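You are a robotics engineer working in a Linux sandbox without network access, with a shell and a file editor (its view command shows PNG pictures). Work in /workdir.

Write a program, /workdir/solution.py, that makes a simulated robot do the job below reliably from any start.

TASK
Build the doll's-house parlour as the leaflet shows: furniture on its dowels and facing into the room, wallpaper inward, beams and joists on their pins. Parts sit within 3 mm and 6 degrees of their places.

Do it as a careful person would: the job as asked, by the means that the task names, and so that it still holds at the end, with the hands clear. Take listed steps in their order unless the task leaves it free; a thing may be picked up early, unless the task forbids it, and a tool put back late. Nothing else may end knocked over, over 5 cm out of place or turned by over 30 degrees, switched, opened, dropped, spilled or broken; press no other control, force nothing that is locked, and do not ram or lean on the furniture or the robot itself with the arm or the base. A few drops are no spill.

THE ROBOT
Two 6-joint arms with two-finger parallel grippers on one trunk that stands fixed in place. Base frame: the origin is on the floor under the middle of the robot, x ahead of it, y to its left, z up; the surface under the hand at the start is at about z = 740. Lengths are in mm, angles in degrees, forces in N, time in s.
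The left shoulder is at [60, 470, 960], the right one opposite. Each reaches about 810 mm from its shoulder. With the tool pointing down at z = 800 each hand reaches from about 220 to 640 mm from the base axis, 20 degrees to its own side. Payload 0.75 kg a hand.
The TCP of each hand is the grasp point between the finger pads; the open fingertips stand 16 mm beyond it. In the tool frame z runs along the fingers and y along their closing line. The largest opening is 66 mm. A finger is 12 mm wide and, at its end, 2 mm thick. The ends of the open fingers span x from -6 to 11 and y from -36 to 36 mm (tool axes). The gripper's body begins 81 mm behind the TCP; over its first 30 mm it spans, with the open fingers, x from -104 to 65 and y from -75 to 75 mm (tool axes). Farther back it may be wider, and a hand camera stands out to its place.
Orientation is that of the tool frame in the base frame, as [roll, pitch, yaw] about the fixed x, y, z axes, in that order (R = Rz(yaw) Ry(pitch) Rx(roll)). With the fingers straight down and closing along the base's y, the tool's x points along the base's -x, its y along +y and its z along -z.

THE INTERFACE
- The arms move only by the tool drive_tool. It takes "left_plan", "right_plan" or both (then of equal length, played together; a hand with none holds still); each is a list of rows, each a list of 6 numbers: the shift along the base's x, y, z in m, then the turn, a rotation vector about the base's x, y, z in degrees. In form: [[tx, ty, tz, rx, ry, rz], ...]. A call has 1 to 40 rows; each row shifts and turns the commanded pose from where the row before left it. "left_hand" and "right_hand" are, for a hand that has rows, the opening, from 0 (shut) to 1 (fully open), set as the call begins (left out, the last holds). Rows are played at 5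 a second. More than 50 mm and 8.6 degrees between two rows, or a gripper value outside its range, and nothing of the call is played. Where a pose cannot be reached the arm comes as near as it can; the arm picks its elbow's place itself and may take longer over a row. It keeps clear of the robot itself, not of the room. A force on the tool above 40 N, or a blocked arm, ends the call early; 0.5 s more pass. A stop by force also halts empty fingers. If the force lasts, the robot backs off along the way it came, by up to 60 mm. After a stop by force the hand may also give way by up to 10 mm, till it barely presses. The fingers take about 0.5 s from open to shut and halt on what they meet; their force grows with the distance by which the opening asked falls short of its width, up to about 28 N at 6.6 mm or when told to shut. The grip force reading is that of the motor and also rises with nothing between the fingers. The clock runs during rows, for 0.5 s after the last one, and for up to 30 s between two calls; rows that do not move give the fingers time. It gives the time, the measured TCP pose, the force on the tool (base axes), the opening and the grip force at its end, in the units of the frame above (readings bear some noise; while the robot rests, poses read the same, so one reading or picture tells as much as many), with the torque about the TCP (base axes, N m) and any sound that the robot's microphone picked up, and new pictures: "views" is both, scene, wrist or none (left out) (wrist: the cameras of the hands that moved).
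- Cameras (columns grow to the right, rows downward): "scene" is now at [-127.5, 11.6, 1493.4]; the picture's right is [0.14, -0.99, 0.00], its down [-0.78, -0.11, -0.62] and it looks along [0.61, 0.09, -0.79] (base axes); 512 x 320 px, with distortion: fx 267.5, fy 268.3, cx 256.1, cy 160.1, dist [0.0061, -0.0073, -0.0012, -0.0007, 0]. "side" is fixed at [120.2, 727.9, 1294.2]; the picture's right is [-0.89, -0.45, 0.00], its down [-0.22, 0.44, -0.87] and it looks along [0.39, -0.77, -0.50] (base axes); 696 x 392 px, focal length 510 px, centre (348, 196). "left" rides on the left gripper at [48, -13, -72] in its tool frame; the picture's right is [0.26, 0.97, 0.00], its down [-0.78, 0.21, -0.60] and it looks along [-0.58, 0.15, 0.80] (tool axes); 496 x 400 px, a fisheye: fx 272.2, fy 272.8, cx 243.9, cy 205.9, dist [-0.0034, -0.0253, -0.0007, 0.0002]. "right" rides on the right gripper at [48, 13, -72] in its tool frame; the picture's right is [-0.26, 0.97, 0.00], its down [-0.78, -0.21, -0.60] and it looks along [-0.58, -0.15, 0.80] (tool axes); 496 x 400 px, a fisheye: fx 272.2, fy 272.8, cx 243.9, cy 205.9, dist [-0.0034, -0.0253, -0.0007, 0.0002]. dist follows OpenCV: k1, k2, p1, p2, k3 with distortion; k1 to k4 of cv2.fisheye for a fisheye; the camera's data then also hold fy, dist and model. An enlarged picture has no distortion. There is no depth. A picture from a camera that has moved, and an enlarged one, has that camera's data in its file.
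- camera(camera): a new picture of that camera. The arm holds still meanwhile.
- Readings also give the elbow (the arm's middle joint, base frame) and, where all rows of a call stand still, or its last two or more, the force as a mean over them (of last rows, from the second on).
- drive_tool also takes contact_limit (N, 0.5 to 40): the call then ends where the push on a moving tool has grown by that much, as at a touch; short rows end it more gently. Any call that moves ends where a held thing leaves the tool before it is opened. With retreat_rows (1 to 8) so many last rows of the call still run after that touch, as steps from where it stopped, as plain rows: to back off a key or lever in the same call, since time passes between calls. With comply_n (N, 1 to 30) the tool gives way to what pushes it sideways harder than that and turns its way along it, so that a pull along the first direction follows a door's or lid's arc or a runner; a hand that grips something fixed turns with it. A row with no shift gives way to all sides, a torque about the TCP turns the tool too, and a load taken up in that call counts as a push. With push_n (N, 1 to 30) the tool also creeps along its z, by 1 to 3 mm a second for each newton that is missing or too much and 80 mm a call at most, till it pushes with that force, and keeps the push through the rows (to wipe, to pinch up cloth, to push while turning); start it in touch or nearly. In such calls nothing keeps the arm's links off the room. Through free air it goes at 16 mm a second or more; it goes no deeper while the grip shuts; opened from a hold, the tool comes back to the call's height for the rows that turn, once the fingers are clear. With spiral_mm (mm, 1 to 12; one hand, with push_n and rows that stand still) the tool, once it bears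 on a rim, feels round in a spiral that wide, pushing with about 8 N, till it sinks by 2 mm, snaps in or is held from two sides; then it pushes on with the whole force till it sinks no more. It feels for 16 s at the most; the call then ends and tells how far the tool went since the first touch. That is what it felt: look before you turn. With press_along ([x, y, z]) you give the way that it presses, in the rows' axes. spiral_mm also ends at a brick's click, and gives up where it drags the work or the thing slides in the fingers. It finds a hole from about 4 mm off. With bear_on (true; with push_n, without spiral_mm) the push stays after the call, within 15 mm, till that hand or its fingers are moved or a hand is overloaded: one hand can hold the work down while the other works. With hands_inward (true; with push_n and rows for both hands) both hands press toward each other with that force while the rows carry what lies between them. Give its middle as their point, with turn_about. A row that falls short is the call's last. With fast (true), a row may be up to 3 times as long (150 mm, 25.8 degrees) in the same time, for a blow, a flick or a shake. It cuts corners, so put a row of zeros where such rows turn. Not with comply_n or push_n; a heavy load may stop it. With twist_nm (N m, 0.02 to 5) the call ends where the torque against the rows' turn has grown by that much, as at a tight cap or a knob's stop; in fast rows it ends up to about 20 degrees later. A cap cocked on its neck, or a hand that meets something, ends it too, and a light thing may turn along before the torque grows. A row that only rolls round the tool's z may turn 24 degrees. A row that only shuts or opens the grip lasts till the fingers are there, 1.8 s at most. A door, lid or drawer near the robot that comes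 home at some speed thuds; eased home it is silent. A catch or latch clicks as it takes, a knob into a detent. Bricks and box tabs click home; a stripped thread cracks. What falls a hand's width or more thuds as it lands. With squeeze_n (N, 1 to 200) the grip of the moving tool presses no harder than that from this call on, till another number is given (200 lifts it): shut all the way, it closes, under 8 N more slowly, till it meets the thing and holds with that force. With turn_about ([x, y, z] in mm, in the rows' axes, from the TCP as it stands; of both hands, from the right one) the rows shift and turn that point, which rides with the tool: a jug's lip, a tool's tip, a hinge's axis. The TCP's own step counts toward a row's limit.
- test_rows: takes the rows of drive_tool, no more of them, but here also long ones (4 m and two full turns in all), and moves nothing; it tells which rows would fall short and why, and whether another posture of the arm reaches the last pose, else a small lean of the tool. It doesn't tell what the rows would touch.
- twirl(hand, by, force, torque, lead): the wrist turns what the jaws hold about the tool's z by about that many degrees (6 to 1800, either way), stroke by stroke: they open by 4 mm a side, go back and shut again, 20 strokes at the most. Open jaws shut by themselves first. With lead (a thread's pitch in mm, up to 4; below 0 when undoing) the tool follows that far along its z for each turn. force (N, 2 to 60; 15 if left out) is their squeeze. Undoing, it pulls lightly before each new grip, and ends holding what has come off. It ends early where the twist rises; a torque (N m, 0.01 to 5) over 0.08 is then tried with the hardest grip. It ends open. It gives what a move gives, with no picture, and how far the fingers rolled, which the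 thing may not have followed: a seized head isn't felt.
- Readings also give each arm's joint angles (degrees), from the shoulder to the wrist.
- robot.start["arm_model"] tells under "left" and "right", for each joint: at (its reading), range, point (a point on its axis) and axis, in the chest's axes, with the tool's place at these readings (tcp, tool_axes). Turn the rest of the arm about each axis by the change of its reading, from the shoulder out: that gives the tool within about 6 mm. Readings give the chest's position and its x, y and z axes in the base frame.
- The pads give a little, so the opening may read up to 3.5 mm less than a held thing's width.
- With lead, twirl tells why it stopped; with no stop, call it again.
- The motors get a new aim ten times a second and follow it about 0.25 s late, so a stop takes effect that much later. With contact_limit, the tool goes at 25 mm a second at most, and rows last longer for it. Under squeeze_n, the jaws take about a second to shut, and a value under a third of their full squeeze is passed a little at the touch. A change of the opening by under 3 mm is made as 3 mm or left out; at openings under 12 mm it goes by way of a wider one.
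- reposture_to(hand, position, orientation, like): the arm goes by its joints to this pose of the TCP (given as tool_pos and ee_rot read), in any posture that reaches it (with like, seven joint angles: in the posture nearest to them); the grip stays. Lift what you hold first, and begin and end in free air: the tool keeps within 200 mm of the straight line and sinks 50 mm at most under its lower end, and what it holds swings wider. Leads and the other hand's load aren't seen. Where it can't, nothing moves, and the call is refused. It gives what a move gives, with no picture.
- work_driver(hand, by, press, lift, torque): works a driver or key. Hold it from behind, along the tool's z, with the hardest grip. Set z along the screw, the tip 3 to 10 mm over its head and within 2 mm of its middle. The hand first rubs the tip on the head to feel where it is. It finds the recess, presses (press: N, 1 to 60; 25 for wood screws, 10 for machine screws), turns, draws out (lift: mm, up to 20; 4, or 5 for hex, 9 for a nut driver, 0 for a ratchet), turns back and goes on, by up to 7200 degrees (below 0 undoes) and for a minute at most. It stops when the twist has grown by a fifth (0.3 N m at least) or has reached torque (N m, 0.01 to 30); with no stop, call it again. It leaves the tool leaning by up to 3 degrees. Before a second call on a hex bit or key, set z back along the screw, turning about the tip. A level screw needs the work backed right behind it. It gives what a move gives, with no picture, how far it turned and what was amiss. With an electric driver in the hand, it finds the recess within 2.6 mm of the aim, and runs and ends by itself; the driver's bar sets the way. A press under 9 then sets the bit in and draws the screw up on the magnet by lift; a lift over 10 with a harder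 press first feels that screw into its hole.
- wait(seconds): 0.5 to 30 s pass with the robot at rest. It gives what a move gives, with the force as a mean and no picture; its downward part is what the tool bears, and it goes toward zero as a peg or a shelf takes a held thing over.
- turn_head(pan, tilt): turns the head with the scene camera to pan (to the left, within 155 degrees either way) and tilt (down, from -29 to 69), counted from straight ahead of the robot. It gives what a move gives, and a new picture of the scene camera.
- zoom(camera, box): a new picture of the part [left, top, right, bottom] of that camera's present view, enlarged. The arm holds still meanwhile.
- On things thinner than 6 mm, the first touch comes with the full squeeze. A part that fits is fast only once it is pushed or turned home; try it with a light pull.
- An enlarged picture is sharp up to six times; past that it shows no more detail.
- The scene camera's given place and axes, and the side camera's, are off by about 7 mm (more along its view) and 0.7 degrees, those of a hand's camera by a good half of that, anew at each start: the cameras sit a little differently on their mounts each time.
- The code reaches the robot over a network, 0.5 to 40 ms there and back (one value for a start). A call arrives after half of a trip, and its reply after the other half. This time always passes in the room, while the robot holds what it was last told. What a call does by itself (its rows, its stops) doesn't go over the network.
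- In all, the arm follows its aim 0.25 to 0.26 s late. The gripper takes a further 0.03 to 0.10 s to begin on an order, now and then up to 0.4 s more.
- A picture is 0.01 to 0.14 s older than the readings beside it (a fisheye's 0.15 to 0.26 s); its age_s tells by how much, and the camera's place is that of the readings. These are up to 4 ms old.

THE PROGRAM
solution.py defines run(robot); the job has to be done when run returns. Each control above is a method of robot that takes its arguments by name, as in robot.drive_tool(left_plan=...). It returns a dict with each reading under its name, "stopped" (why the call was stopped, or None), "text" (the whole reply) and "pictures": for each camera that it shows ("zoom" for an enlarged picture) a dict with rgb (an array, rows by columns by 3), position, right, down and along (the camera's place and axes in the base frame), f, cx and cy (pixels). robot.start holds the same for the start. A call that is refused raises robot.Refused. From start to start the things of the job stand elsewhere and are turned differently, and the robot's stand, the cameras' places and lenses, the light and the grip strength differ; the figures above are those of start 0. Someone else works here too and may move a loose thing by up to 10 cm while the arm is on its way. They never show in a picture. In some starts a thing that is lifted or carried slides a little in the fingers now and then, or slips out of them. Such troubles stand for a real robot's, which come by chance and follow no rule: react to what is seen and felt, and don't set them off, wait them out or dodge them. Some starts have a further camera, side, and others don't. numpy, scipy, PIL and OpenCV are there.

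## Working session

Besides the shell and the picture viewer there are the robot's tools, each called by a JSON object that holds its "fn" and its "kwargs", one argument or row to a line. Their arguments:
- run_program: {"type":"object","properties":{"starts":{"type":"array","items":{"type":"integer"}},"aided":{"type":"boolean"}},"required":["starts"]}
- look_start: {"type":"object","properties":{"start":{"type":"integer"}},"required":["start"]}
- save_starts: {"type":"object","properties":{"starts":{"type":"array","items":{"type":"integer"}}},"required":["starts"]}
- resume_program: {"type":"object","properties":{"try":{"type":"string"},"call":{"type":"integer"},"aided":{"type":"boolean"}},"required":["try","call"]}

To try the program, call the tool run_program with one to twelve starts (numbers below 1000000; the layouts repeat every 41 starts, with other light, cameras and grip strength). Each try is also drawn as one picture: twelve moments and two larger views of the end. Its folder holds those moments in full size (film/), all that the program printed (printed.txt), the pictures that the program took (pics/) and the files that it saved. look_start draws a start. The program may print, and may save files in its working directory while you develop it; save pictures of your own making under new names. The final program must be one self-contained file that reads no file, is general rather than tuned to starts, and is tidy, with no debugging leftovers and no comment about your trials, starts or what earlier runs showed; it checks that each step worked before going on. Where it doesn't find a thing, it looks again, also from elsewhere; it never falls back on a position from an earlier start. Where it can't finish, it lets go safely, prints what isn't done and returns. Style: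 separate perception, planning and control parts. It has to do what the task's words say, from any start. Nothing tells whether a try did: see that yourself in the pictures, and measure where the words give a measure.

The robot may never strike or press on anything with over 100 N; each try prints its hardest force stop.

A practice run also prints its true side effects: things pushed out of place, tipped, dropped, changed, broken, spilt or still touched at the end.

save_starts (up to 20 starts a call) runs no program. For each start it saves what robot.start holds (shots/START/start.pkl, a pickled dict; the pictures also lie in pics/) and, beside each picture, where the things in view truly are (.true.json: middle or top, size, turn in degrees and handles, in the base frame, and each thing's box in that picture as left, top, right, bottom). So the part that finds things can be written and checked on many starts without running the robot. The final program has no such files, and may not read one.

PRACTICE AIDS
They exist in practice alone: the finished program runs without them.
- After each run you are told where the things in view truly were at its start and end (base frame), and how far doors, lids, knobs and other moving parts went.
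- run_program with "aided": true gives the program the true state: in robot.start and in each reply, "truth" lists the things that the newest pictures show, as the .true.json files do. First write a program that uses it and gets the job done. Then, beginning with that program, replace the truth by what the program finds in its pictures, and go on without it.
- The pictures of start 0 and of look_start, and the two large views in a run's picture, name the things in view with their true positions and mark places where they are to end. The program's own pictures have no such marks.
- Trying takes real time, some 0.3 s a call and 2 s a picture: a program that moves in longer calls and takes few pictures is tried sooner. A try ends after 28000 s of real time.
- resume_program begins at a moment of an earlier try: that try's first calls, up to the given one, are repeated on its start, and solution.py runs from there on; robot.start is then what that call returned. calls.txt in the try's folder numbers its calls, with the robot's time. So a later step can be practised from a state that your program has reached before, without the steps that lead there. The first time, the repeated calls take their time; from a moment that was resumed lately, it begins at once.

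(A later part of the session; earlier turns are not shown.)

```bash
cd /workdir; cat src/20_vision.py src/22_reckon.py src/23_world.py src/24_kit.py
```

```text
# ======================================================================================
# Perception: pictures, and fitting models to their edges
# ======================================================================================

class View:
    """One picture with its lens, and the camera's pose."""

    def __init__(self, picture):
        axes = np.array([picture["right"], picture["down"], picture["along"]], float).T
        u, _, v = np.linalg.svd(axes)
        self.read_pose = pose(picture["position"], u @ v)
        self.pose = self.read_pose.copy()
        self.focal = np.array([picture["f"], picture.get("fy", picture["f"])], float)
        self.centre = np.array([picture["cx"], picture["cy"]], float)
        self.lens = np.array(picture.get("dist", np.zeros(5)), float)
        self.fisheye = picture.get("model") == "fisheye"
        self.rgb = np.asarray(picture["rgb"], np.float32)
        self.size = np.array(self.rgb.shape[1::-1])
        self.doubt, self.masks, self.tint = np.zeros((6, 6)), [], np.zeros(3)

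    def slack(self, pivot):
        """Covariance, about pivot, of how far a model there may seem off in this view alone."""
        line = pivot - self.pose[:3, 3]
        slack = repivot(self.doubt, self.pose[:3, 3], pivot) + spread_of(0.08 + 0.1 * np.linalg.norm(line) / self.focal[0], 0.12)
        slack[:3, :3] += np.outer(line, line) * 0.008 ** 2
        return slack

    def _bend(self, xy):
        """Lens distortion of ideal picture coordinates."""
        k, r2 = self.lens, (xy ** 2).sum(-1, keepdims=True)
        if self.fisheye:
            return xy * (1 + r2 * (k[0] + r2 * (k[1] + r2 * (k[2] + r2 * k[3]))))
        slant = k[[3, 2]]
        return (xy * (1 + r2 * (k[0] + r2 * (k[1] + r2 * k[4])))
                + 2 * xy * (xy @ slant)[..., None] + r2 * slant)

    def project(self, points):
        """Pixels of points; those behind the camera come out far outside the picture."""
        p = (np.asarray(points, float) - self.pose[:3, 3]) @ self.pose[:3, :3]
        r = np.hypot(p[..., :1], p[..., 1:2]) + 1e-9
        angle = np.arctan2(r, p[..., 2:])
        limit = 1.3 if self.fisheye or not self.lens.any() else 0.95
        xy = p[..., :2] / r * (angle if self.fisheye else np.tan(np.minimum(angle, limit)))
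        return np.where(angle < limit, self._bend(xy) * self.focal + self.centre, -1e4)

    def rays(self, pixels):
        seen = (np.asarray(pixels, float) - self.centre) / self.focal
        xy = seen.copy()
        for _ in range(8 if self.lens.any() else 0):
            xy += seen - self._bend(xy)
        if self.fisheye:
            angle = np.linalg.norm(xy, axis=-1, keepdims=True) + 1e-9
            local = np.concatenate([xy / angle * np.sin(angle), np.cos(angle)], -1)
        else:
            local = unit(np.concatenate([xy, np.ones_like(xy[..., :1])], -1))
        return local @ self.pose[:3, :3].T

    def inside(self, pixels, margin=4):
        ok = ((pixels > margin) & (pixels < self.size - 1 - margin)).all(-1)
        if self.fisheye:
            ok &= np.linalg.norm((pixels - self.centre) / self.focal, axis=-1) < 0.98
        return ok

    def sample(self, pixels, image=None):
        pixels = pixels.astype(np.float32)
        return cv2.remap(self.rgb if image is None else image, pixels[..., 0], pixels[..., 1],
                         cv2.INTER_LINEAR, borderMode=cv2.BORDER_REPLICATE)

    def balance(self, bodies):
        """Estimate exposure and colour cast from the known bodies in view, from the mat if it shows."""
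        grid = np.stack(np.meshgrid(*[np.arange(6.0, n, 10) for n in self.size]), -1)
        hits = Hits(bodies, self.pose[:3, 3], self.rays(grid.reshape(-1, 2)))
        known = self.inside(grid).ravel() & (hits.body >= 0) & (hits.trust > 0)
        for chosen in (known, known & (hits.albedo == GREEN).all(1)):
            if chosen.sum() > 16:
                self.tint = np.median((tone(self.sample(grid)).reshape(-1, 3) - tone(hits.colour))[chosen], 0)


SHADE = np.array([0.58, 0.56, 0.5])


class Hits:
    """What rays from one point meet first among some bodies."""

    def __init__(self, bodies, origin, rays):
        count = len(rays)
        nearness, self.trust = np.zeros(count), np.ones(count)
        self.body, self.face = np.full(count, -1), np.full(count, -1)
        self.normal, self.albedo = np.zeros((count, 3)), np.full((count, 3), np.nan)
        for index, body in enumerate(bodies):
            shape, R = body.shape, body.pose[:3, :3]
            towards = body.middle - origin
            reach = towards @ towards - shape.radius ** 2
            chosen = np.flatnonzero(rays @ towards > np.sqrt(reach)) if reach > 0 else np.arange(count)
            if not len(chosen):
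                continue
            near, face = shape.cast((origin - body.pose[:3, 3]) @ R, rays[chosen] @ R)
            first = near > nearness[chosen]
            chosen, face = chosen[first], face[first]
            nearness[chosen], self.body[chosen], self.face[chosen] = near[first], index, face
            self.normal[chosen] = shape.planes[face, :3] @ R.T
            self.albedo[chosen], self.trust[chosen] = shape.colours[face], shape.trust[face]
        self.distance = 1 / np.maximum(nearness, 1e-6)
        self.colour = self.albedo * (SHADE + (1 - SHADE) * np.maximum(self.normal[:, 2:], 0))


def tone(rgb):
    """Brightness and two hue values, in which exposure, colour cast and shade are offsets."""
    mix = np.array([[0.35, 0.45, 0.2], [1, -1, 0], [0.5, 0.5, -1]], np.float32)
    return np.log(np.maximum(rgb, 0) + 12) @ mix.T


def resemblance(tones, colours):
    """From 0 to 1: how well tones match colours that may lie in bright light or in deep shade."""
    light = tone(colours)[..., :1]
    lit = np.maximum(np.exp(tones[..., :1]) - 12, 1) / (np.exp(light) - 12)
    hue = (tones - tone(colours * lit))[..., 1:]
    excess = np.maximum(np.abs(tones[..., 0] - light[..., 0] + 0.2) - 0.35, 0)
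    return np.exp(-0.5 * ((excess / 0.45) ** 2 + (hue[..., 0] / 0.085) ** 2 + ((hue[..., 1] - hue[..., 0]) / 0.11) ** 2))


class Outline:
    """Points on the visible edges of some bodies, with how each edge should look in a view.

    Sameness is how far the points of one edge err together, and so count for less.
    """

    def __init__(self, view, bodies, others=(), spacing=4.0, most=1200, sameness=0.0):
        self.view, eye = view, view.pose[:3, 3]
        found = [self._candidates(index, body, spacing) for index, body in enumerate(bodies)]
        points, tangents, owner, trust, is_line, source = (np.concatenate(c) for c in zip(*found))
        pixels = view.project(points)
        keep = np.flatnonzero(view.inside(pixels))
        keep = keep[np.unique(np.linspace(0, len(keep) - 1, min(len(keep), 3 * most)).astype(int))]
        points, tangents, pixels, is_line = points[keep], tangents[keep], pixels[keep], is_line[keep]
        along = unit(view.project(points + 0.05 * tangents) - pixels)
        across = along[:, ::-1] * (1, -1)
        offsets = np.array([-2.6, -0.5, 0.5, 2.6])
        rays = view.rays(pixels + offsets[:, None, None] * across)
        hits = Hits(list(bodies) + list(others), eye, rays.reshape(-1, 3))
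        colour, normal = hits.colour.reshape(4, -1, 3), hits.normal.reshape(4, -1, 3)
        distance = np.linalg.norm(points - eye, axis=1)
        nearest = hits.distance.reshape(4, -1)
        slack = 1 + 4 * distance / view.focal[0]
        own = hits.body.reshape(4, -1) == owner[keep]
        visible = (own & (np.abs(nearest - distance) < 3 * slack))[1:3].any(0) & (nearest[1:3].min(0) > distance - 3 * slack)
        visible &= own.all(0) | ~own[1:3].all(0)
        blocked = (hits.trust.reshape(4, -1) == 0).any(0)
        tones = tone(colour)
        step = tones[2] - tones[1]
        unknown = np.isnan(step).any(1)
        differs = (unknown | (np.abs(step).max(1) > 0.06) | ((normal[1] * normal[2]).sum(1) < 0.6)
                   | (np.abs(nearest[1] - nearest[2]) > 6 * slack))
        change = np.nan_to_num(np.abs(tones[[0, 3]] - tones[[1, 2]])).max((0, 2))
        crowded = change > 0.08 + 0.25 * np.nan_to_num(np.abs(step).max(1))
        good = np.flatnonzero(visible & ~blocked & np.where(is_line, ~differs & ~crowded, differs))
        good = good[np.unique(np.linspace(0, len(good) - 1, min(len(good), most)).astype(int))]
        self.points, self.pixels, self.across = points[good], pixels[good], across[good]
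        self.step, self.is_line, self.distance = step[good], is_line[good], distance[good]
        self.colours, self.own = colour[1:3, good], own[1:3, good]
        _, edge, length = np.unique(source[keep][good], return_inverse=True, return_counts=True)
        self.trust = trust[keep][good] * np.where(crowded[good], 0.35, 1) / (1 + sameness * length[edge])
        sheet = np.cross(rays[1], tangents)[good]
        self.gradient = sheet / ((sheet * (rays[2] - rays[1])[good]).sum(1) * self.distance + 1e-12)[:, None]

    def _candidates(self, index, body, spacing):
        shape, view = body.shape, self.view
        eye = apply(inverse(body.pose), view.pose[:3, 3])
        facing = shape.planes[:, :3] @ eye + shape.planes[:, 3] > 0
        a, b = facing[shape.edges[:, 2]], facing[shape.edges[:, 3]]
        trust = shape.trust[shape.edges[:, 2]]
        chosen = np.flatnonzero(((a != b) | (a & shape.creased)) & (trust > 0))
        ends = np.vstack([shape.points[shape.edges[chosen, :2]], shape.lines])
        trust = np.r_[trust[chosen], np.full(len(shape.lines), 0.6)]
        name = np.r_[chosen, -1 - np.arange(len(shape.lines))]
        run = ends[:, 1] - ends[:, 0]
        sweep = np.arccos(np.clip((unit(ends[:, 0] - eye) * unit(ends[:, 1] - eye)).sum(1), -1, 1))
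        count = np.floor(sweep * view.focal[0] / spacing + name * 0.618 % 1).astype(int)
        edge = np.repeat(np.arange(len(ends)), count)
        share = (np.arange(len(edge)) - np.repeat(np.cumsum(count) - count, count) + 0.5) / count[edge]
        return (apply(body.pose, ends[edge, 0] + share[:, None] * run[edge]),
                unit(run[edge]) @ body.pose[:3, :3].T, np.full(len(edge), index), trust[edge],
                name[edge] < 0, name[edge])

    def __len__(self):
        return len(self.points)

    def search(self, reach):
        """Find, for each point, the places across its edge where the picture may show that edge, and their odds."""
        self.offsets = np.arange(-reach - 3, reach + 3.1, 0.5)
        grid = self.pixels[:, None] + self.offsets[:, None] * self.across[:, None]
        along = self.across[:, None, ::-1] * (1, -1)
        strips = [self.view.sample(grid + k * along) for k in (-2, 0, 2)]
        rgb = sum(strips) / 3
        tones = tone(gaussian_filter1d(rgb, 1.0, axis=1)) - self.view.tint
        slope = np.linalg.norm(gaussian_filter1d(rgb, 1.3, axis=1, order=1), axis=2)
        light = rgb[self.is_line].sum(2)
        slope[self.is_line] = -gaussian_filter1d(light - light.mean(1, keepdims=True), 2.6, axis=1, order=2, truncate=6)
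        left, right = np.roll(slope, 1, 1), np.roll(slope, -1, 1)
        self.place = self.offsets + 0.25 * (left - right) / np.minimum(left + right - 2 * slope, -1e-6)
        i, j = np.nonzero((slope > left) & (slope >= right) & (np.abs(self.offsets) <= reach) & self.view.inside(grid, 1))
        askew = np.linalg.norm(gaussian_filter1d(strips[2] - strips[0], 1.3, axis=1)[i, j], axis=1) / 8
        ridge = np.maximum(tones[i, j, 0] - np.maximum(tones[i, j - 6, 0], tones[i, j + 6, 0]), 0)
        self.odds = np.zeros(slope.shape)
        self.odds[i, j] = np.where(self.is_line[i], 1.5 * (ridge ** 2 / (ridge ** 2 + 0.0015)) ** 2,
                                   self._odds(i, tones[i, [j - 4, j + 4]], askew / (np.abs(slope[i, j]) + 1e-6)))
        return self

    def _odds(self, points, sides, slant):
        """The odds that steps in the picture are the edges of some points, given the tones on their two sides."""
        jump, expected, colours, own = sides[1] - sides[0], self.step[points], self.colours[:, points], self.own[:, points]
        power = ((jump * (1, 1.5, 1)) ** 2).sum(1)
        spread = (0.8, 0.1, 0.14) + 0.35 * np.abs(expected) + 0.06 * np.abs(expected[:, :1])
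        misfit = np.nan_to_num((((jump - 0.85 * expected) / spread) ** 2).sum(1), nan=1.5)
        agreement = np.tanh(jump[:, 0] / 0.15) * np.tanh(expected[:, 0] / 0.4) + np.tanh((jump * expected)[:, 1:].sum(1) / 0.02)
        alike = np.nan_to_num(resemblance(sides, colours), nan=0.4)
        spilt = np.nan_to_num(resemblance(sides, colours[::-1])) * ~(np.abs(expected).max(1) < 0.01)
        return np.exp(3.3 * power / (power + 0.012) + 1.2 * power / (power + 0.15) + 1.6 / (1 + slant ** 2)
                      + 1.7 * np.exp(-0.35 * misfit) + 0.55 * np.nan_to_num(agreement)
                      + 1.8 * np.where(own, alike, 1).min(0) + (~own * (1.25 * alike - 2.2 * spilt)).sum(0) - 8.1)

    def jacobian(self, pivot):
        """Pixels that each point moves across its edge per mm and per degree about pivot."""
        return np.c_[self.gradient, np.radians(np.cross(self.points - pivot, self.gradient))]

    def match(self, predicted, width):
        """For each point: where its edge lies, near the predicted offset, and the odds that it shows there."""
        weight = self.odds * np.exp(-((self.place - predicted[:, None]) / width) ** 2)
        odds = weight.sum(1)
        return (weight * self.place).sum(1) / (odds + 1e-12), odds

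    def support(self, predicted, width):
        """How well the picture backs each row of predicted offsets."""
        blurred = maximum_filter1d(np.log(1 + self.odds / 0.05) / 3, 2 * int(width) + 1, axis=1)
        blurred = gaussian_filter1d(blurred, max(width, 0.8), axis=1)
        blurred[:, [0, -1]] = 0
        index = np.clip(np.rint((predicted - self.offsets[0]) * 2), 0, len(self.offsets) - 1).astype(int)
        return blurred[np.arange(len(self)), index] @ self.trust


class Fit:
    """A rigid motion about a pivot that brings model edges onto picture edges.

    Slacks hold, for each outline, the covariance of what its view alone may be off by. Backing is
    above 0 as far as the pictures show the edges there, and below 0 as far as they don't.
    """

    def __init__(self, outlines, slacks, pivot, prior, offset, widths, start):
        self.twist, self.own = start, np.zeros((len(outlines), 6))
        jacobians = [o.jacobian(pivot) for o in outlines]
        for width in widths:
            grams, pulls, self.counts, backing = [], [], [], 0.0
            for outline, J, slack, own in zip(outlines, jacobians, slacks, self.own):
                place, odds = outline.match(J @ (self.twist + own), width)
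                sure = odds / (odds + 0.08)
                backing += np.log((odds + 0.04) / 0.15) @ outline.trust
                weighted = J.T * sure * outline.trust / (1.5 * width ** 2)
                damping = np.linalg.inv(np.eye(6) + weighted @ J @ slack)
                grams.append(damping @ weighted @ J)
                pulls.append(damping @ weighted @ place)
                self.counts.append(float(sure @ outline.trust))
            self.information = sum(grams)
            self.twist = np.linalg.solve(self.information + prior, sum(pulls) - prior @ offset)
            self.own = [slack @ (pull - gram @ self.twist) for slack, pull, gram in zip(slacks, pulls, grams)]
        self.covariance = np.linalg.inv(self.information + prior)
        self.count, self.backing, self.size = sum(self.counts), backing, sum(o.trust.sum() for o in outlines)
        self.worth = 0.6 * backing - 0.5 * (offset + self.twist) @ prior @ (offset + self.twist)
        self.share = self.count / max(self.size, 1e-6)
        self.motion = motion(self.twist, pivot)


def align(outline_of, move, pivot, covariance, rounds=4, slack_of=lambda view: np.zeros((6, 6))):
    """Fit edges, given the covariance of the motion about pivot that may be needed.

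    outline_of() gives the present outlines and move(M) shifts the model by M.
    Returns the last Fit, or None where too little of the model is in view.
    """
    prior, total, fit = np.linalg.inv(covariance), np.eye(4), None
    doubt, random = covariance, np.random.default_rng(0)
    for _ in range(rounds):
        outlines = [o for o in outline_of() if len(o) >= 8]
        if not outlines:
            return None
        jacobians, slacks = [o.jacobian(pivot) for o in outlines], [slack_of(o.view) for o in outlines]
        J = np.vstack(jacobians)
        spread = np.percentile(np.sqrt(((J @ doubt) * J).sum(1)), 80)
        loose = max(np.median(np.sqrt(((j @ slack) * j).sum(1))) for j, slack in zip(jacobians, slacks))
        for o in outlines:
            o.search(int(np.clip(2.6 * np.hypot(spread, loose) + 2, 4, 48)))
        offset = twist_of(total, pivot)
        starts, width = [np.zeros(6)], max(spread, 1.0)
        if spread > 1.5:
            starts, width = _likely_twists(outlines, jacobians, doubt, spread, random), 1.5 + spread / 12
        widths = np.geomspace(1.3 * np.hypot(width, min(loose, 2)), 0.7, 6)
        fits = [Fit(outlines, slacks, pivot, prior, offset, widths, start) for start in starts]
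        fit = max(fits, key=lambda f: f.worth)
        move(fit.motion)
        total = fit.motion @ total
        travel = np.percentile(np.abs(J @ fit.twist), 90)
        if travel < 0.7 and spread < 3:
            break
        doubt = doubt * min(1.0, (0.5 + 0.2 * travel) / max(spread, 1e-6)) ** 2
    return fit


def _likely_twists(outlines, jacobians, covariance, spread, random):
    """Search the motions that the covariance allows; returns the few best that differ."""
    root, J = np.linalg.cholesky(covariance), np.vstack(jacobians)
    units = random.normal(size=(int(np.clip(250 * spread, 500, 4000)), 6)) * 1.15
    units[0] = 0
    best = units[:1]
    for share, width in ((0.3, 0.3), (0.12, 0.18), (0.05, 0.08), (0, 0.05)):
        twists = units @ root.T
        value = sum(o.support((twists @ j.T).astype(np.float32), max(1.0, width * spread * 2))
                    for o, j in zip(outlines, jacobians)) - (units ** 2).sum(1)
        best = units[np.argsort(-value)[:40]]
        units = np.vstack([best, np.repeat(best, 15, 0) + share * random.normal(size=(600, 6))])
    kept = []
    for twist in best @ root.T:
        if all(np.std(J @ (twist - other)) > 1.5 for other in kept):
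            kept.append(twist)
    return kept[:4]


def spread_of(shift, angle):
    """Covariance of a motion from the deviations of its shifts and turns."""
    return np.diag(np.r_[np.broadcast_to(shift, 3), np.broadcast_to(angle, 3)].astype(float) ** 2)


def locate_camera(view, landmarks, others, covariance, carried=()):
    """Correct view.pose, and the bodies carried with the camera, by bodies whose poses are known."""
    def move(M):
        for thing in (view, *carried):
            thing.pose = inverse(M) @ thing.pose

    return align(lambda: [Outline(view, landmarks, [*others, *carried])], move, view.pose[:3, 3].copy(), covariance)


def repivot(covariance, old, new):
    """The covariance of a motion about one pivot, as that about another."""
    A = np.eye(6)
    A[:3, 3:] = np.radians(np.cross(np.eye(3), new - old)).T
    return A @ covariance @ A.T


class Reckoning:
    """Where the kit and the hands truly are, given what the motors read.

    A Kalman filter learns the kit's place and each arm's errors (of its joints' zeros, gears
    and sag, and of its links) from what the hand cameras see. It also follows a remainder that
    holds only near the present posture.
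    """

    ARM = np.r_[[1.6] * 6, [0.5] * 12, [0.3] * 6, [0.06] * 3, [0.12] * 3, [1.0] * 8, [0.5] * 3]
    FLEETING = np.r_[24:30, 38:41]

    def __init__(self, kit):
        self.first_kit, self.last = kit, {}
        self.covariance = np.diag(np.r_[12, 12, 12, 0.8, self.ARM, self.ARM] ** 2)
        self.state = np.zeros(len(self.covariance))

    @property
    def kit(self):
        return pose(self.first_kit[:3, 3] + self.state[:3], turn(self.state[3] * Z) @ self.first_kit[:3, :3])

    def _slots(self, side):
        return 4 + np.arange(len(self.ARM)) + (side < 0) * len(self.ARM)

    @staticmethod
    def _features(side, q):
        links, angle = link_poses(side, q), np.radians(q - (30, 35, 75, 0, 60, 0))
        sag = gravity_levers(side, q) @ (1.0, 0.55, 0.4)
        bend = np.hstack([np.diag(f) for f in (np.ones(6), np.sin(angle), np.cos(angle) - 1, sag, np.ones(6))])
        return bend, np.c_[np.eye(3), links[1, :3, 2], links[2, :3, 2], links[5, :3, :3], np.eye(3)]

    def errors(self, side, q):
        """What has to be added to the joint angles, and then to the tool's position."""
        bend, shift = self._features(side, q)
        state = self.state[self._slots(side)]
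        return bend @ state[:30], shift @ state[30:]

    def tool(self, side, q):
        """The tool's pose in the kit frame at these readings."""
        bend, shift = self.errors(side, q)
        return inverse(self.kit) @ shifted(forward(side, q + bend), shift)

    def readings(self, side, tool):
        """The readings at which the tool has this pose in the kit frame."""
        goal = self.kit @ tool
        q = backward(side, goal)
        for _ in range(3):
            bend, shift = self.errors(side, q)
            q = backward(side, shifted(goal, -shift)) - bend
        return q

    def arrive(self, side, q):
        kept = np.exp(-np.linalg.norm(q - self.last.get(side, q)) / 40)
        self.last[side], slots = q, self._slots(side)[self.FLEETING]
        self.state[slots] *= kept
        self.covariance[slots] *= kept
        self.covariance[:, slots] *= kept
        self.covariance[slots, slots] += (1 - kept ** 2) * self.ARM[self.FLEETING] ** 2

    def _sensitivity(self, side, q, pivot):
        bend, shift = self._features(side, q)
        kit, H = self.kit, np.zeros((6, len(self.state)))
        H[:3, :3], H[:, 3] = -np.eye(3), -np.r_[np.radians(np.cross(Z, apply(kit, pivot) - kit[:3, 3])), Z]
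        H[:, self._slots(side)] = np.c_[joint_motions(side, q + self.errors(side, q)[0], apply(kit, pivot)) @ bend,
                                        np.vstack([shift, 0 * shift])]
        return np.kron(np.eye(2), kit[:3, :3].T) @ H

    def doubt(self, side, q, pivot):
        """Covariance of the hand's pose, as a motion about pivot."""
        H = self._sensitivity(side, q, pivot)
        return H @ self.covariance @ H.T + spread_of(0.25, 0.07)

    def learn(self, side, q, pivot, twist, information):
        """Take in that the hand was seen to lie off by twist."""
        prior = self.doubt(side, q, pivot)
        gain = self.covariance @ self._sensitivity(side, q, pivot).T @ np.linalg.inv(prior)
        self.state += gain @ twist
        self.covariance -= gain @ (prior - np.linalg.inv(np.linalg.inv(prior) + information)) @ gain.T


class Hold:
    """One hand's grasp on a part: the tool's pose in the part's frame, and how far the hand is turned askew of that."""

    def __init__(self, hand, grasp, width, weakness, skew=0.0):
        self.hand, self.grasp, self.width, self.weakness, self.skew = hand, grasp, width, weakness, skew

    @property
    def opening(self):
        return min(self.width + PLAY + 0.3 * abs(self.skew), FULL_OPENING)

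    @property
    def gripping(self):
        return self.hand.opening > max(self.width - 6, 0.8)


class Part(Body):
    """A loose part: where it is, and its holds. A second hold is that of a helping hand."""

    def __init__(self, kind, at):
        super().__init__(kind, SHAPES[kind], at)
        self.holds, self.place = [], None

    @property
    def hold(self):
        return self.holds[0]

    @property
    def holder(self):
        return self.hold.hand if self.holds else None


class World:
    """What is known of the bench and the arms, in the kit frame."""

    def __init__(self, kit, hands):
        self.reckoning, self.hands, self.parts = Reckoning(kit), hands, []

    def tool(self, hand):
        return self.reckoning.tool(hand.side, hand.q)

    def links(self, hand):
        bend, shift = self.reckoning.errors(hand.side, hand.q)
        return inverse(self.reckoning.kit) @ pose(shift) @ link_poses(hand.side, hand.q + bend)

    def other(self, hand):
        return next(h for h in self.hands if h is not hand)

    def load(self, hand):
        return next((part for part in self.parts if any(hold.hand is hand for hold in part.holds)), None)

    def loose(self):
        return [part for part in self.parts if not part.holder and not part.place]

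    def vacant(self, slot):
        return all(np.linalg.norm(gap(slot, part.pose)[:3] * (1, 0.4, 1)) > 15 for part in self.parts)

    def unseat(self, part):
        if part.place:
            part.place.part, part.place = None, None

    def forget(self, part):
        self.unseat(part)
        self.parts.remove(part)

    def held(self):
        return [part for part in self.parts if part.holds]

    def squared(self, hold):
        """The pose that a tool would have with its pads flat on what it holds."""
        return self.tool(hold.hand) @ skewing(-hold.skew)

    def refresh(self, _reply=None):
        for hand in self.hands:
            self.reckoning.arrive(hand.side, hand.q)
        for part in self.held():
            part.pose = self.squared(part.hold) @ inverse(part.hold.grasp)
            pivot = apply(self.tool(part.holder), PAD)
            for helper in part.holds[1:]:
                meant, real = (unit(apply(tool, PAD) - pivot) for tool in (part.pose @ helper.grasp, self.tool(helper.hand)))
                part.pose = motion(np.r_[0, 0, 0, np.degrees(np.cross(meant, real))], pivot) @ part.pose

    def attach(self, part):
        """Let a part ride with the hands that hold it, from its present pose on."""
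        for hold in part.holds:
            hold.grasp = inverse(part.pose) @ self.squared(hold)

    def finger_masks(self, hand, tool=None):
        tool = self.tool(hand) if tool is None else tool
        return [Body("finger", FINGER_MASKS[s], tool @ pose((0, s * hand.opening / 2, 0))) for s in (-1, 1)]

    def arm_masks(self, hand):
        links = self.links(hand)
        return (self.finger_masks(hand) + [Body("palm", PALM_MASKS[hand.side], links[5])]
                + [Body("link", shape, links[k]) for k, shape in LINK_MASKS.items()])


def find_kit(view):
    """The kit's pose in the frame of view.pose, from a picture of the whole bench; None if it isn't there."""
    cell = 6.0
    xs, ys = np.meshgrid(np.arange(-100, 1200, cell), np.arange(-900, 900, cell), indexing="ij")
    pixels = view.project(np.dstack([xs, ys, np.full_like(xs, 755)]))
    hues = np.ascontiguousarray(tone(view.sample(pixels))[..., 1:], np.float32)
    us, vs = np.meshgrid(np.arange(-432, 433, cell), np.arange(-432, 433, cell), indexing="ij")
    eye = np.array([0, 0, 5000.0])
    plan = Hits(FIXTURES, eye, unit(np.dstack([us, vs, 0 * us]).reshape(-1, 3) - eye))
    pattern = np.nan_to_num(tone(plan.colour)[:, 1:]).reshape(us.shape + (2,)).astype(np.float32)
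    region = ((us > MAT_X[0] - 30) & (us < MAT_X[1] + 30) & (np.abs(vs) < MAT_Y[1] + 30)).astype(np.float32)
    pattern = (pattern - pattern[region > 0].mean(0)) * region[..., None]
    best, middle = (0, None), (len(us) - 1) / 2
    for yaw in range(-90, 91, 5):
        turned = cv2.warpAffine(pattern, cv2.getRotationMatrix2D((middle, middle), yaw, 1), us.shape)
        _, score, _, (column, row) = cv2.minMaxLoc(cv2.matchTemplate(hues, turned, cv2.TM_CCORR))
        if score > best[0]:
            best = score, upright(xs[row, 0] + middle * cell, ys[0, column] + middle * cell, 750, yaw)
    if best[1] is None:
        return None
    read = view.pose
    view.pose = inverse(best[1]) @ read
    view.balance(FIXTURES)

    def move(M):
        view.pose = inverse(M) @ view.pose

    fit = align(lambda: [Outline(view, FIXTURES)], move, np.zeros(3), spread_of(9, (0.7, 0.7, 2)), rounds=6)
    if fit is None or fit.share < 0.4:
        return None
    level = turn(yaw_of(read @ inverse(view.pose)) * Z)
    return pose(read[:3, 3] - level @ view.pose[:3, 3], level)
```

```bash
cd /workdir; cat src/25_search.py src/26_eyes.py src/27_finder.py
```

```text
# ======================================================================================
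# Perception: finding parts wherever and however they lie
# ======================================================================================

def resting_turns(kind):
    """The rotations in which a part can rest on a level surface, one of each set that look alike."""
    shape, kept = SHAPES[kind], np.zeros((0, 3, 3))
    planes = np.unique(ConvexHull(shape.points).equations.round(5), axis=0)
    step = min(np.degrees(9 / shape.radius), 15)
    for plane in sorted(planes, key=lambda p: p[2]):
        height = -plane[:3] @ shape.centre - plane[3]
        slant = np.linalg.norm(np.cross(planes[:, :3], plane[:3]), axis=1)
        margins = -(planes[:, :3] @ (shape.centre + height * plane[:3]) + planes[:, 3])[slant > 0.01] / slant[slant > 0.01]
        if margins.min() > 0.08 * height:
            down = Rotation.align_vectors([-Z], [plane[:3]])[0].as_matrix()
            for yaw in np.linspace(0, 360, 4 * int(90 / step + 1), endpoint=False):
                alike = turn(yaw * Z) @ down @ SYMMETRIES[kind][:, :3, :3]
                if not (np.einsum("aij,bij->ab", kept, alike) > 1 + 2 * np.cos(np.radians(0.7 * step))).any():
                    kept = np.vstack([kept, alike[:1]])
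    return kept


RESTING_TURNS = Book(resting_turns)


def surface(bodies, xy, way=1):
    """Heights at which some bodies are first met from above (or from below); nan where they aren't."""
    eye = np.r_[xy.mean(0), 4000 * way]
    rays = unit(np.c_[xy, np.zeros(len(xy))] - eye)
    hits = Hits(bodies, eye, rays)
    return np.where(hits.body >= 0, eye[2] + hits.distance * rays[:, 2], np.nan)


def settled(shape, at, ground, tipping=0.0):
    """The poses into which a part would sink on the ground; more than one if it is near tipping."""
    corners, centre = apply(at, shape.points), apply(at, shape.centre)
    low, high = corners.min(0), corners.max(0)
    xy = np.array(list(itertools.product(*[np.arange(low[k] + 0.4, high[k], 1.7) for k in (0, 1)])))
    lift = np.nan_to_num(surface(ground, xy), nan=BENCH_TOP) - surface([Body("", shape, at)], xy, -1)
    cloud = np.c_[xy - centre[:2], lift][np.isfinite(lift)]
    planes = ConvexHull(np.vstack([cloud, cloud[::7] - 99 * Z]), qhull_options="QJ").equations
    planes = planes[planes[:, 2] > 0.85]
    poses = [shifted(at, cloud[:, 2].max() * Z)] if not len(planes) else []
    for offset in tipping * np.array([(0, 0), (1, 0), (-1, 0), (0, 1), (0, -1)] if len(planes) else np.zeros((0, 2))):
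        plane = planes[(-(planes[:, :2] @ offset + planes[:, 3]) / planes[:, 2]).argmin()]
        tilt = np.degrees(np.cross(Z, plane[:3])) if plane[2] < 0.9995 else np.zeros(3)
        rest = motion(np.r_[0, 0, -plane[3] / plane[2], tilt], centre) @ at
        if all(np.linalg.norm(gap(rest, other)) > 4 for other in poses):
            poses.append(rest)
    return poses


def on_free_bench(points):
    return (points[..., 0] > BENCH_X[0]) & (points[..., 0] < MAT_X[1] + 28) & (np.abs(points[..., 1]) < BENCH_Y - 30)


def likeness(seen, expected):
    """From 0 to 1: how well tones match, allowing for light and shade."""
    light = np.maximum(np.abs(seen[..., 0] - expected[..., 0] + 0.12) - 0.33, 0) / 0.25
    warmth = seen[..., 1:] - expected[..., 1:]
    return np.exp(-0.5 * (light ** 2 + (warmth[..., 0] / 0.075) ** 2 + ((warmth[..., 1] - warmth[..., 0]) / 0.1) ** 2))


class Evidence:
    """What a view shows beyond the things already known, for trying out guesses at a part's pose."""

    DIRECTIONS = np.array([(np.cos(a), np.sin(a)) for a in np.arange(8) * np.pi / 8], np.float32)

    def __init__(self, view, known):
        self.view, size = view, tuple(view.size.tolist())
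        grid = np.stack(np.meshgrid(*[np.arange(0.5, n, 2) for n in size]), -1)
        hits = Hits(list(known) + view.masks, view.pose[:3, 3], view.rays(grid.reshape(-1, 2)))

        def image(values):
            return cv2.resize(np.float32(values).reshape(*grid.shape[:2], -1), size, interpolation=cv2.INTER_NEAREST)

        tones = tone(cv2.GaussianBlur(view.rgb, (0, 0), 0.9)).astype(np.float32)
        expected = tone(hits.colour)
        misfit = view.sample(grid, tones).reshape(-1, 3) - expected
        on_bench = (hits.albedo == BENCH).all(1) & (hits.normal[:, 2] > 0.9)
        if on_bench.sum() > 300:
            expected[on_bench] += np.median(misfit[on_bench], 0) - view.tint
        self.tones, expected = tones - np.float32(view.tint), image(np.nan_to_num(expected))
        near = [np.roll(expected, shift, (0, 1)) for shift in ((0, 0), (2, 0), (-2, 0), (0, 2), (0, -2))]
        self.explained = np.max([likeness(self.tones, tones) for tones in near], 0)
        self.shaded = np.maximum(self.explained, 0.6 * likeness(self.tones, expected + np.float32((-0.6, 0.01, 0.02))))
        self.depth = image(np.where(hits.trust > 0, hits.distance, 0) * view.inside(grid.reshape(-1, 2)))
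        self.searched = image((hits.trust > 0) & on_free_bench(self.at_height(grid.reshape(-1, 2), BENCH_TOP)))
        self.known_edges = cv2.dilate(np.float32(np.abs(cv2.Laplacian(expected, -1)).max(2) > 0.1), np.ones((5, 5)))
        slopes = np.stack([cv2.Sobel(tones * np.float32((1, 1.5, 1)), -1, *order) for order in ((1, 0), (0, 1))], -1) / 8
        power = ((slopes @ self.DIRECTIONS.T) ** 2).sum(2)
        total = (slopes ** 2).sum((2, 3))[..., None] + 1e-9
        self.edges = np.float32((power / total) ** 3 * total / (total + 0.035 ** 2) * (1 - 0.4 * self.known_edges[..., None]))
        self.widened = {}

    def _scale(self, point):
        return self.view.focal[0] / np.linalg.norm(point - self.view.pose[:3, 3])

    def at_height(self, pixels, height):
        rays, eye = self.view.rays(pixels), self.view.pose[:3, 3]
        return eye + rays * (height - eye[2]) / np.minimum(rays[..., 2:], -0.05)

    def spots(self, shape, count):
        """(Strength, point) where something of a part's colours shows that nothing known accounts for."""
        colours = np.unique(shape.colours, axis=0)
        fits = np.max([likeness(self.tones, tone(c * shade)) for c in colours for shade in (1, SHADE)], 0)
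        busy = cv2.blur(self.edges.max(2) * (1 - self.known_edges), (5, 5))
        strange = np.maximum(1 - self.shaded, 1.5 * np.maximum(busy - 0.25, 0)) * self.searched
        scale = self._scale(self.at_height(self.view.size / 2, 0))
        heat, found = cv2.GaussianBlur(np.float32(fits * strange), (0, 0), 9 * scale), []
        for _ in range(count):
            _, strength, _, pixel = cv2.minMaxLoc(heat)
            found.append((strength, self.at_height(pixel, 10)))
            cv2.circle(heat, pixel, int(0.9 * shape.radius * scale), 0, -1)
        return found

    def test(self, shape, at, reach=0.0, step=1.0):
        """The best (score, pose) of a part moved across the view by up to reach mm, at steps of that size."""
        view, body = self.view, Body("", shape, at)
        scale, corners = self._scale(body.middle), view.project(apply(at, shape.points))
        if not view.inside(corners, -reach * scale).any() or corners.min() < -2000:
            return 0.0, at
        pitch = shape.radius / 11
        outline = Outline(view, [body], (), max(pitch * scale, 2), 160)
        inner = np.stack(np.meshgrid(*[np.arange(a, b, pitch * scale) for a, b in zip(corners.min(0), corners.max(0))]), -1).reshape(-1, 2)
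        hits = Hits([body], view.pose[:3, 3], view.rays(inner))
        inner, distance, colours, normals = (values[hits.body == 0] for values in (inner, hits.distance, hits.colour, hits.normal))
        steps = np.arange(-(reach // step), reach // step + 1) * step * scale
        shifts = np.stack(np.meshgrid(steps, steps), -1).reshape(-1, 1, 2)
        width = 2 * int(0.6 * step * scale + 0.7) + 1
        if width not in self.widened:
            self.widened[width] = cv2.dilate(self.edges, np.ones((width, width)))

        def look(pixels, distances):
            columns, rows = np.clip(np.rint(pixels + shifts), 0, view.size - 1).astype(int).transpose(2, 0, 1)
            return rows, columns, self.depth[rows, columns] > distances - 6 - 0.7 * min(reach, 20)

        rows, columns, seen = look(inner, distance)
        tones, level = self.tones[rows, columns], normals[:, 2] > 0.9
        alike = likeness(tones, np.float32(tone(colours)))
        for glare in (40, 100) if view.fisheye else ():
            alike[:, level] = np.maximum(alike[:, level], 0.8 * likeness(tones[:, level], np.float32(tone(colours[level] + glare))))
        gain = alike - np.maximum(self.shaded[rows, columns], 0.35)
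        colour = (gain * seen).sum(1)
        rows, columns, seen = look(outline.pixels, outline.distance)
        edges = self.widened[width][rows, columns, np.abs(outline.across @ self.DIRECTIONS.T).argmax(1)]
        scores = (colour + 1.6 * ((edges - 0.22 - 0.012 * width) * seen) @ np.sqrt(outline.trust)) / 100
        pixel = view.project(body.middle) + shifts[scores.argmax(), 0]
        return scores.max(), shifted(at, self.at_height(pixel, body.middle[2]) - body.middle) if reach else at

    def guesses(self, kind, spot, ground):
        """The few likeliest poses of a part about some point, each resting on the ground."""
        shape, eye = SHAPES[kind], self.view.pose[:3, 3]
        level = np.nan_to_num(surface(ground, spot[None, :2]), nan=BENCH_TOP)[0].clip(BENCH_TOP, FLOOR_TOP)
        tried = []
        for R in RESTING_TURNS[kind]:
            middle = self.at_height(self.view.project(spot), level + (R @ shape.middle)[2] - (shape.points @ R[2]).min())
            tried.append(self.test(shape, pose(middle - R @ shape.middle, R), 0.75 * shape.radius, max(shape.radius / 18, 2)))
        tried = [self.test(shape, at, shape.radius / 7, 1.2) for _, at in sorted(tried, key=lambda t: -t[0])[:30]]
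        found = []
        for _, at in sorted(tried, key=lambda t: -t[0])[:9]:
            for _ in range(2):
                middle = apply(at, shape.middle)
                rise = apply(settled(shape, at, ground)[0], shape.middle)[2] - middle[2]
                at = shifted(at, (eye - middle) * np.clip(rise, -15, 15) / (eye - middle)[2])
            for rest in settled(shape, at, ground, 6):
                found += [self.test(shape, turned, 4, 1) for turned in
                          (motion(np.r_[0, 0, 0, angle * Z], apply(rest, shape.middle)) @ rest for angle in np.array([-1, 0, 1]) * 170 / shape.radius)]
        return distinct(kind, [(score + 0.15 * (lean_of(at) < 25), at) for score, at in found
                               if on_free_bench(apply(at, shape.middle))], 5)


def difference(kind, A, B):
    """How far a part's corners lie apart at two poses, its symmetries allowed for."""
    shape = SHAPES[kind]
    corners = np.c_[brick(*zip(shape.low, shape.high)), np.ones(8)].T
    return np.linalg.norm(A @ corners - B @ SYMMETRIES[kind] @ corners, axis=1).max(1).min()


def distinct(kind, scored, count):
    """The best of some (score, pose) that differ from each other."""
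    kept = []
    for score, at in sorted(scored, key=lambda entry: -entry[0]):
        if len(kept) < count and all(difference(kind, at, other) > 7 for _, other in kept):
            kept.append((score, at))
    return kept


class Eyes:
    """Takes pictures, and corrects the world by them."""

    def __init__(self, link, world, head_view):
        self.link, self.world, self.head_view = link, world, head_view
        self.head_view.doubt = repivot(spread_of((1, 1, 2), 0.15), np.zeros(3), head_view.pose[:3, 3])
        self.mounts, self.lenses = {}, {}

    def calibrate(self, hand, replies):
        """Find how a hand's camera sits on it, from pictures of its fingers at several openings."""
        views = [View(reply["pictures"][hand.name]) for reply in replies]
        given = inverse(hand.read_tool) @ views[-1].read_pose
        fingers = [[Body("finger", FINGERS[s], pose((0, s * reply[hand.name + "_opening"] / 2, 0))) for s in (-1, 1)]
                   for reply in replies]
        for view, pair in zip(views, fingers):
            view.pose = given
            view.balance(pair)

        def move(M):
            for view in views:
                view.pose = inverse(M) @ view.pose

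        fit = align(lambda: [Outline(v, f, (), 3) for v, f in zip(views, fingers)], move, given[:3, 3], spread_of(4, 0.4), 6)
        good = fit is not None and fit.share > 0.4
        self.mounts[hand], self.lenses[hand] = views[0].pose if good else given, views[0]
        return good

    def _settle(self, view, doubt, others, carried=()):
        """Correct a view's pose by the fixtures in it. Returns the Fit, or None if they don't show."""
        before, view.doubt = view.pose, doubt
        view.balance([*FIXTURES, *others, *carried])
        fit = locate_camera(view, FIXTURES, others, doubt, carried)
        if fit is None or fit.count < 20 or fit.share < 0.3:
            view.pose = before
            return None
        view.doubt = np.linalg.inv(np.linalg.inv(doubt) + fit.information / 4)
        return fit

    def from_hand(self, hand, reply=None):
        """A view from a hand's camera; this also corrects the reckoning of that arm."""
        world = self.world
        view = View((reply or self.link.call("camera", camera=hand.name))["pictures"][hand.name])
        view.pose = before = world.tool(hand) @ self.mounts[hand]
        load, pivot = world.load(hand), before[:3, 3]
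        carried = world.finger_masks(hand) + ([Body(load.name, load.shape, load.pose)] if load else [])
        others = [p for p in world.parts if p is not load] + world.arm_masks(world.other(hand))
        fit = self._settle(view, world.reckoning.doubt(hand.side, hand.q, pivot), others, carried)
        if fit:
            world.reckoning.learn(hand.side, hand.q, pivot, gap(before, view.pose), fit.information / 8)
            world.refresh()
        view.masks = world.finger_masks(hand) + world.arm_masks(world.other(hand))
        return view

    def from_head(self, points, border=12):
        """An enlarged view from the head, of the region round some points."""
        head, world = self.head_view, self.world
        pixels = head.project(points)
        half = max((np.ptp(pixels, axis=0) / 2 + border) / head.size).clip(0.5 / 5.5, 0.5) * head.size
        middle = np.clip((pixels.min(0) + pixels.max(0)) / 2, half, head.size - half)
        reply = self.link.call("zoom", camera="scene", box=np.rint(np.r_[middle - half, middle + half]).astype(int).tolist())
        view = View(reply["pictures"]["zoom"])
        view.pose = head.pose @ inverse(head.read_pose) @ view.read_pose
        view.masks = [mask for hand in world.hands for mask in world.arm_masks(hand)]
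        self._settle(view, head.doubt, world.parts + view.masks)
        return view

    def _outline(self, view, part):
        return Outline(view, [part], FIXTURES + [p for p in self.world.parts if p is not part] + view.masks, 3.0, 500, 0.04)

    def try_fit(self, part, views, doubt):
        """Fit a part to some views, without changing it. Returns the pose, and the Fit unless the part is hidden."""
        before, pivot = part.pose, part.middle

        def move(M):
            part.pose = M @ part.pose

        fit = align(lambda: [self._outline(view, part) for view in views], move, pivot, doubt,
                    slack_of=lambda view: view.slack(pivot))
        after, part.pose = part.pose, before
        return after, fit

    def _information(self, view, part):
        """What a view would tell of a part's pose, as an inverse covariance about its middle."""
        outline = self._outline(view, part)
        J = outline.jacobian(part.middle)
        gram = (J.T * outline.trust * np.clip(np.nan_to_num(np.abs(outline.step).max(1), nan=0.2) / 0.5, 0, 1) ** 2) @ J / 2
        return np.linalg.inv(np.eye(6) + gram @ view.slack(part.middle)) @ gram

    def best_vantage(self, hand, vantages, part, views):
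        """Of some (cost, tool pose), the pose from which a hand's camera adds most to the views of a part's foot."""
        world, low, high = self.world, part.shape.low, part.shape.high
        known = np.linalg.inv(spread_of(2, 2)) + sum(self._information(view, part) for view in views)
        feet = apply(part.pose, [(low[0], 0, low[2]), (high[0], 0, low[2])])

        def blur(vantage):
            cost, tool = vantage
            view, fingers = copy.copy(self.lenses[hand]), world.finger_masks(hand, tool)
            view.pose, view.masks = tool @ self.mounts[hand], fingers + world.arm_masks(world.other(hand))
            J = Outline(view, FIXTURES, world.parts + view.masks, 16, 150).jacobian(view.pose[:3, 3])
            view.doubt = np.linalg.inv(np.linalg.inv(spread_of(1, 0.25)) + J.T @ J / 3)
            doubt = np.linalg.inv(known + self._information(view, part))
            return sum(np.sqrt(np.diag(repivot(doubt, part.middle, foot))[:3] @ (1, 1, 0.4)) for foot in feet) + 0.03 * cost

        return min(vantages, key=blur)[1]


STANDING = spread_of((2.5, 2.5, 0.7), (1, 2, 4))
SEATED = spread_of((1, 1, 2), 1.5)
WALLS, TIMBERS = ("door wall", "window wall", "long wall"), ("beam", "joist")

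# What each slot of the racks and rails may hold, in the order in which the head sees them.
SLOTS = ([[("post", upright(-145, y, 14, -90))] for y in (194, 246, 298, 350)]
         + [[(kind, upright(x, 272, 0, yaw)) for yaw in (-90, 90) for kind in WALLS] for x in (-45, 25, 95)]
         + [[(kind, upright(x, -275, 7.8, -90))] for kind, x in (("joist", -37), ("joist", 6), ("beam", 54), ("beam", 102))])

# The parts of the kit, those first that are least easily taken for others.
INVENTORY = {"long wall": 1, "door wall": 1, "window wall": 1, "table": 1, "fireplace": 1, "beam": 2,
             "post": 4, "clock": 1, "armchair": 1, "joist": 2, "dresser": 1}


def flipped(shape, at):
    """The poses of a part turned over or about, in which it may look much the same."""
    return [at @ motion(np.r_[0, 0, 0, 180 * axis], shape.middle) for axis in (X, Y, Z)]


def rarity(at):
    """What speaks against a pose: parts mostly stand, sometimes lie, and seldom stand on their heads."""
    return 8 * (lean_of(at) > 25) + 30 * (lean_of(at) > 150)


class Sighting:
    """What a Fit says of a part: that it shows clearly, or is absent, or (hidden, or faint) neither."""

    def __init__(self, fit):
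        self.clear = fit is not None and fit.backing > 4 and fit.share > 0.55
        self.absent = fit is not None and (fit.backing < -3 or fit.backing > 4 and fit.share < 0.4)


class Finder:
    """Finds the parts, and notices when one has gone from where it was."""

    SURE, LIKELY = 1.1, 0.45

    def __init__(self, world, eyes):
        self.world, self.eyes = world, eyes

    def missing(self):
        return [kind for kind, count in INVENTORY.items()
                for _ in range(count - sum(part.name == kind for part in self.world.parts))]

    def overview(self):
        return [self.eyes.from_head(brick((-240, 150), ys, (0, 60))) for ys in ((-650, -100), (-270, 270), (100, 650))]

    def _others(self, part=None):
        return FIXTURES + [p for p in self.world.parts if p is not part]

    def _fit_best(self, part, views, guesses):
        """Fit a part at some (bonus, pose, doubt), and leave it at the best if the views back that. Returns its Fit."""
        before, fitted = part.pose, []
        for bonus, part.pose, doubt in guesses:
            at, fit = self.eyes.try_fit(part, views, doubt)
            if fit:
                fitted.append((bonus + fit.worth, at, fit))
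        _, at, fit = max(fitted, key=lambda entry: entry[0], default=(0, before, None))
        part.pose = at if fit and fit.backing > 4 else before
        self.world.attach(part)
        return fit

    def locate(self, part, views, doubt, rivals=(), flips=False):
        """Measure a part. Returns a Sighting.

        Some rivals, as (pose, doubt), are tried too, and so is the part turned about or over,
        if flips are asked for and one of them looks likelier.
        """
        guesses = [(12, part.pose, doubt)] + [(0, *rival) for rival in rivals]
        if flips:
            evidence, poses = [Evidence(view, self._others(part)) for view in views], [part.pose] + flipped(part.shape, part.pose)
            scores = [sum(e.test(part.shape, at, 3, 1.4)[0] for e in evidence) for at in poses]
            guesses += [(0, at, STANDING) for score, at in zip(scores, poses) if score > scores[0] + 0.15]
        return Sighting(self._fit_best(part, views, guesses))

    def _adopt(self, evidence, kind, poses):
        """Take a part into the world at the best of some poses, if the picture backs it well enough."""
        part = Part(kind, poses[0])
        poses = poses + [twin for at in poses if lean_of(at) > 150 for twin in flipped(part.shape, at)[:2]]
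        guesses = [(40 * evidence.test(part.shape, at, 2, 1)[0] - rarity(at), at, STANDING) for at in poses]
        fit = self._fit_best(part, [evidence.view], guesses)
        if not fit or fit.backing < 8 or evidence.test(part.shape, part.pose)[0] < self.LIKELY:
            return None
        self.world.parts.append(part)
        return part

    def check_slots(self):
        racks, rails = (self.eyes.from_head(brick(*span)) for span in (((-165, 100), (175, 370), (0, 120)), ((-50, 120), (-390, -160), (0, 20))))
        for slot in SLOTS:
            tried = {kind: [] for kind, _ in slot if kind in self.missing()}
            if not tried or not self.world.vacant(slot[0][1]):
                continue
            evidence = Evidence(racks if slot[0][1][1, 3] > 0 else rails, self._others())
            for kind, at in slot:
                ways = itertools.product(range(-96, 97, 12), (-8, -4, 0, 4, 8)) if kind in TIMBERS else [(0, 0)]
                if kind in tried:
                    tried[kind] += [evidence.test(SHAPES[kind], at @ upright(along, 0, 0, yaw), 8, 1.5) for along, yaw in ways]
            kind = max(tried, key=lambda k: max(score for score, _ in tried[k]))
            poses = [at for _, at in distinct(kind, tried[kind], 2)]
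            if kind in TIMBERS:
                poses += [rest for at in poses for rest in settled(SHAPES[kind], at, FIXTURES, 12)]
            self._adopt(evidence, kind, poses)

    def search(self, kind, views):
        """Look for one part in some views, and take it into the world if it is found."""
        shape, ground = SHAPES[kind], self._others()
        spots = [(*spot, evidence) for evidence in (Evidence(view, ground) for view in views) for spot in evidence.spots(shape, 4)]
        tried, best = [], (0, None, None)
        for strength, spot, evidence in sorted(spots, key=lambda s: -s[0]):
            if len(tried) < 5 and best[0] < self.SURE and strength > 0.12 and all(np.linalg.norm(spot - s) > 0.45 * shape.radius for s in tried):
                tried.append(spot)
                guesses = evidence.guesses(kind, spot, ground)
                if guesses and guesses[0][0] > best[0]:
                    best = guesses[0][0], guesses, evidence
        score, guesses, evidence = best
        if score < 0.6 * self.LIKELY:
            return None
        middle = apply(guesses[0][1], shape.middle)
        if not evidence.view.fisheye:
            evidence = Evidence(self.eyes.from_head(middle + np.array(brick(*[both(shape.radius)] * 3))), ground)
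        if score < self.SURE:
            guesses = distinct(kind, guesses + evidence.guesses(kind, middle, ground), 7)
        return self._adopt(evidence, kind, [at for _, at in guesses])

    def find_missing(self, views):
        found = [self.search(kind, views) for kind in self.missing()]
        return [part for part in found if part]

    def gone(self, parts, views):
        """Those of some parts that the views show gone from where they were, or out of their places."""
        fits = [self.eyes.try_fit(part, views, SEATED if part.place else STANDING / 3) for part in parts]
        return [part for part, (at, fit) in zip(parts, fits)
                if fit and fit.size > 18 and (fit.backing < -3 or fit.backing > 4 and part.place and not part.place.suits(at, 1.5))]
```

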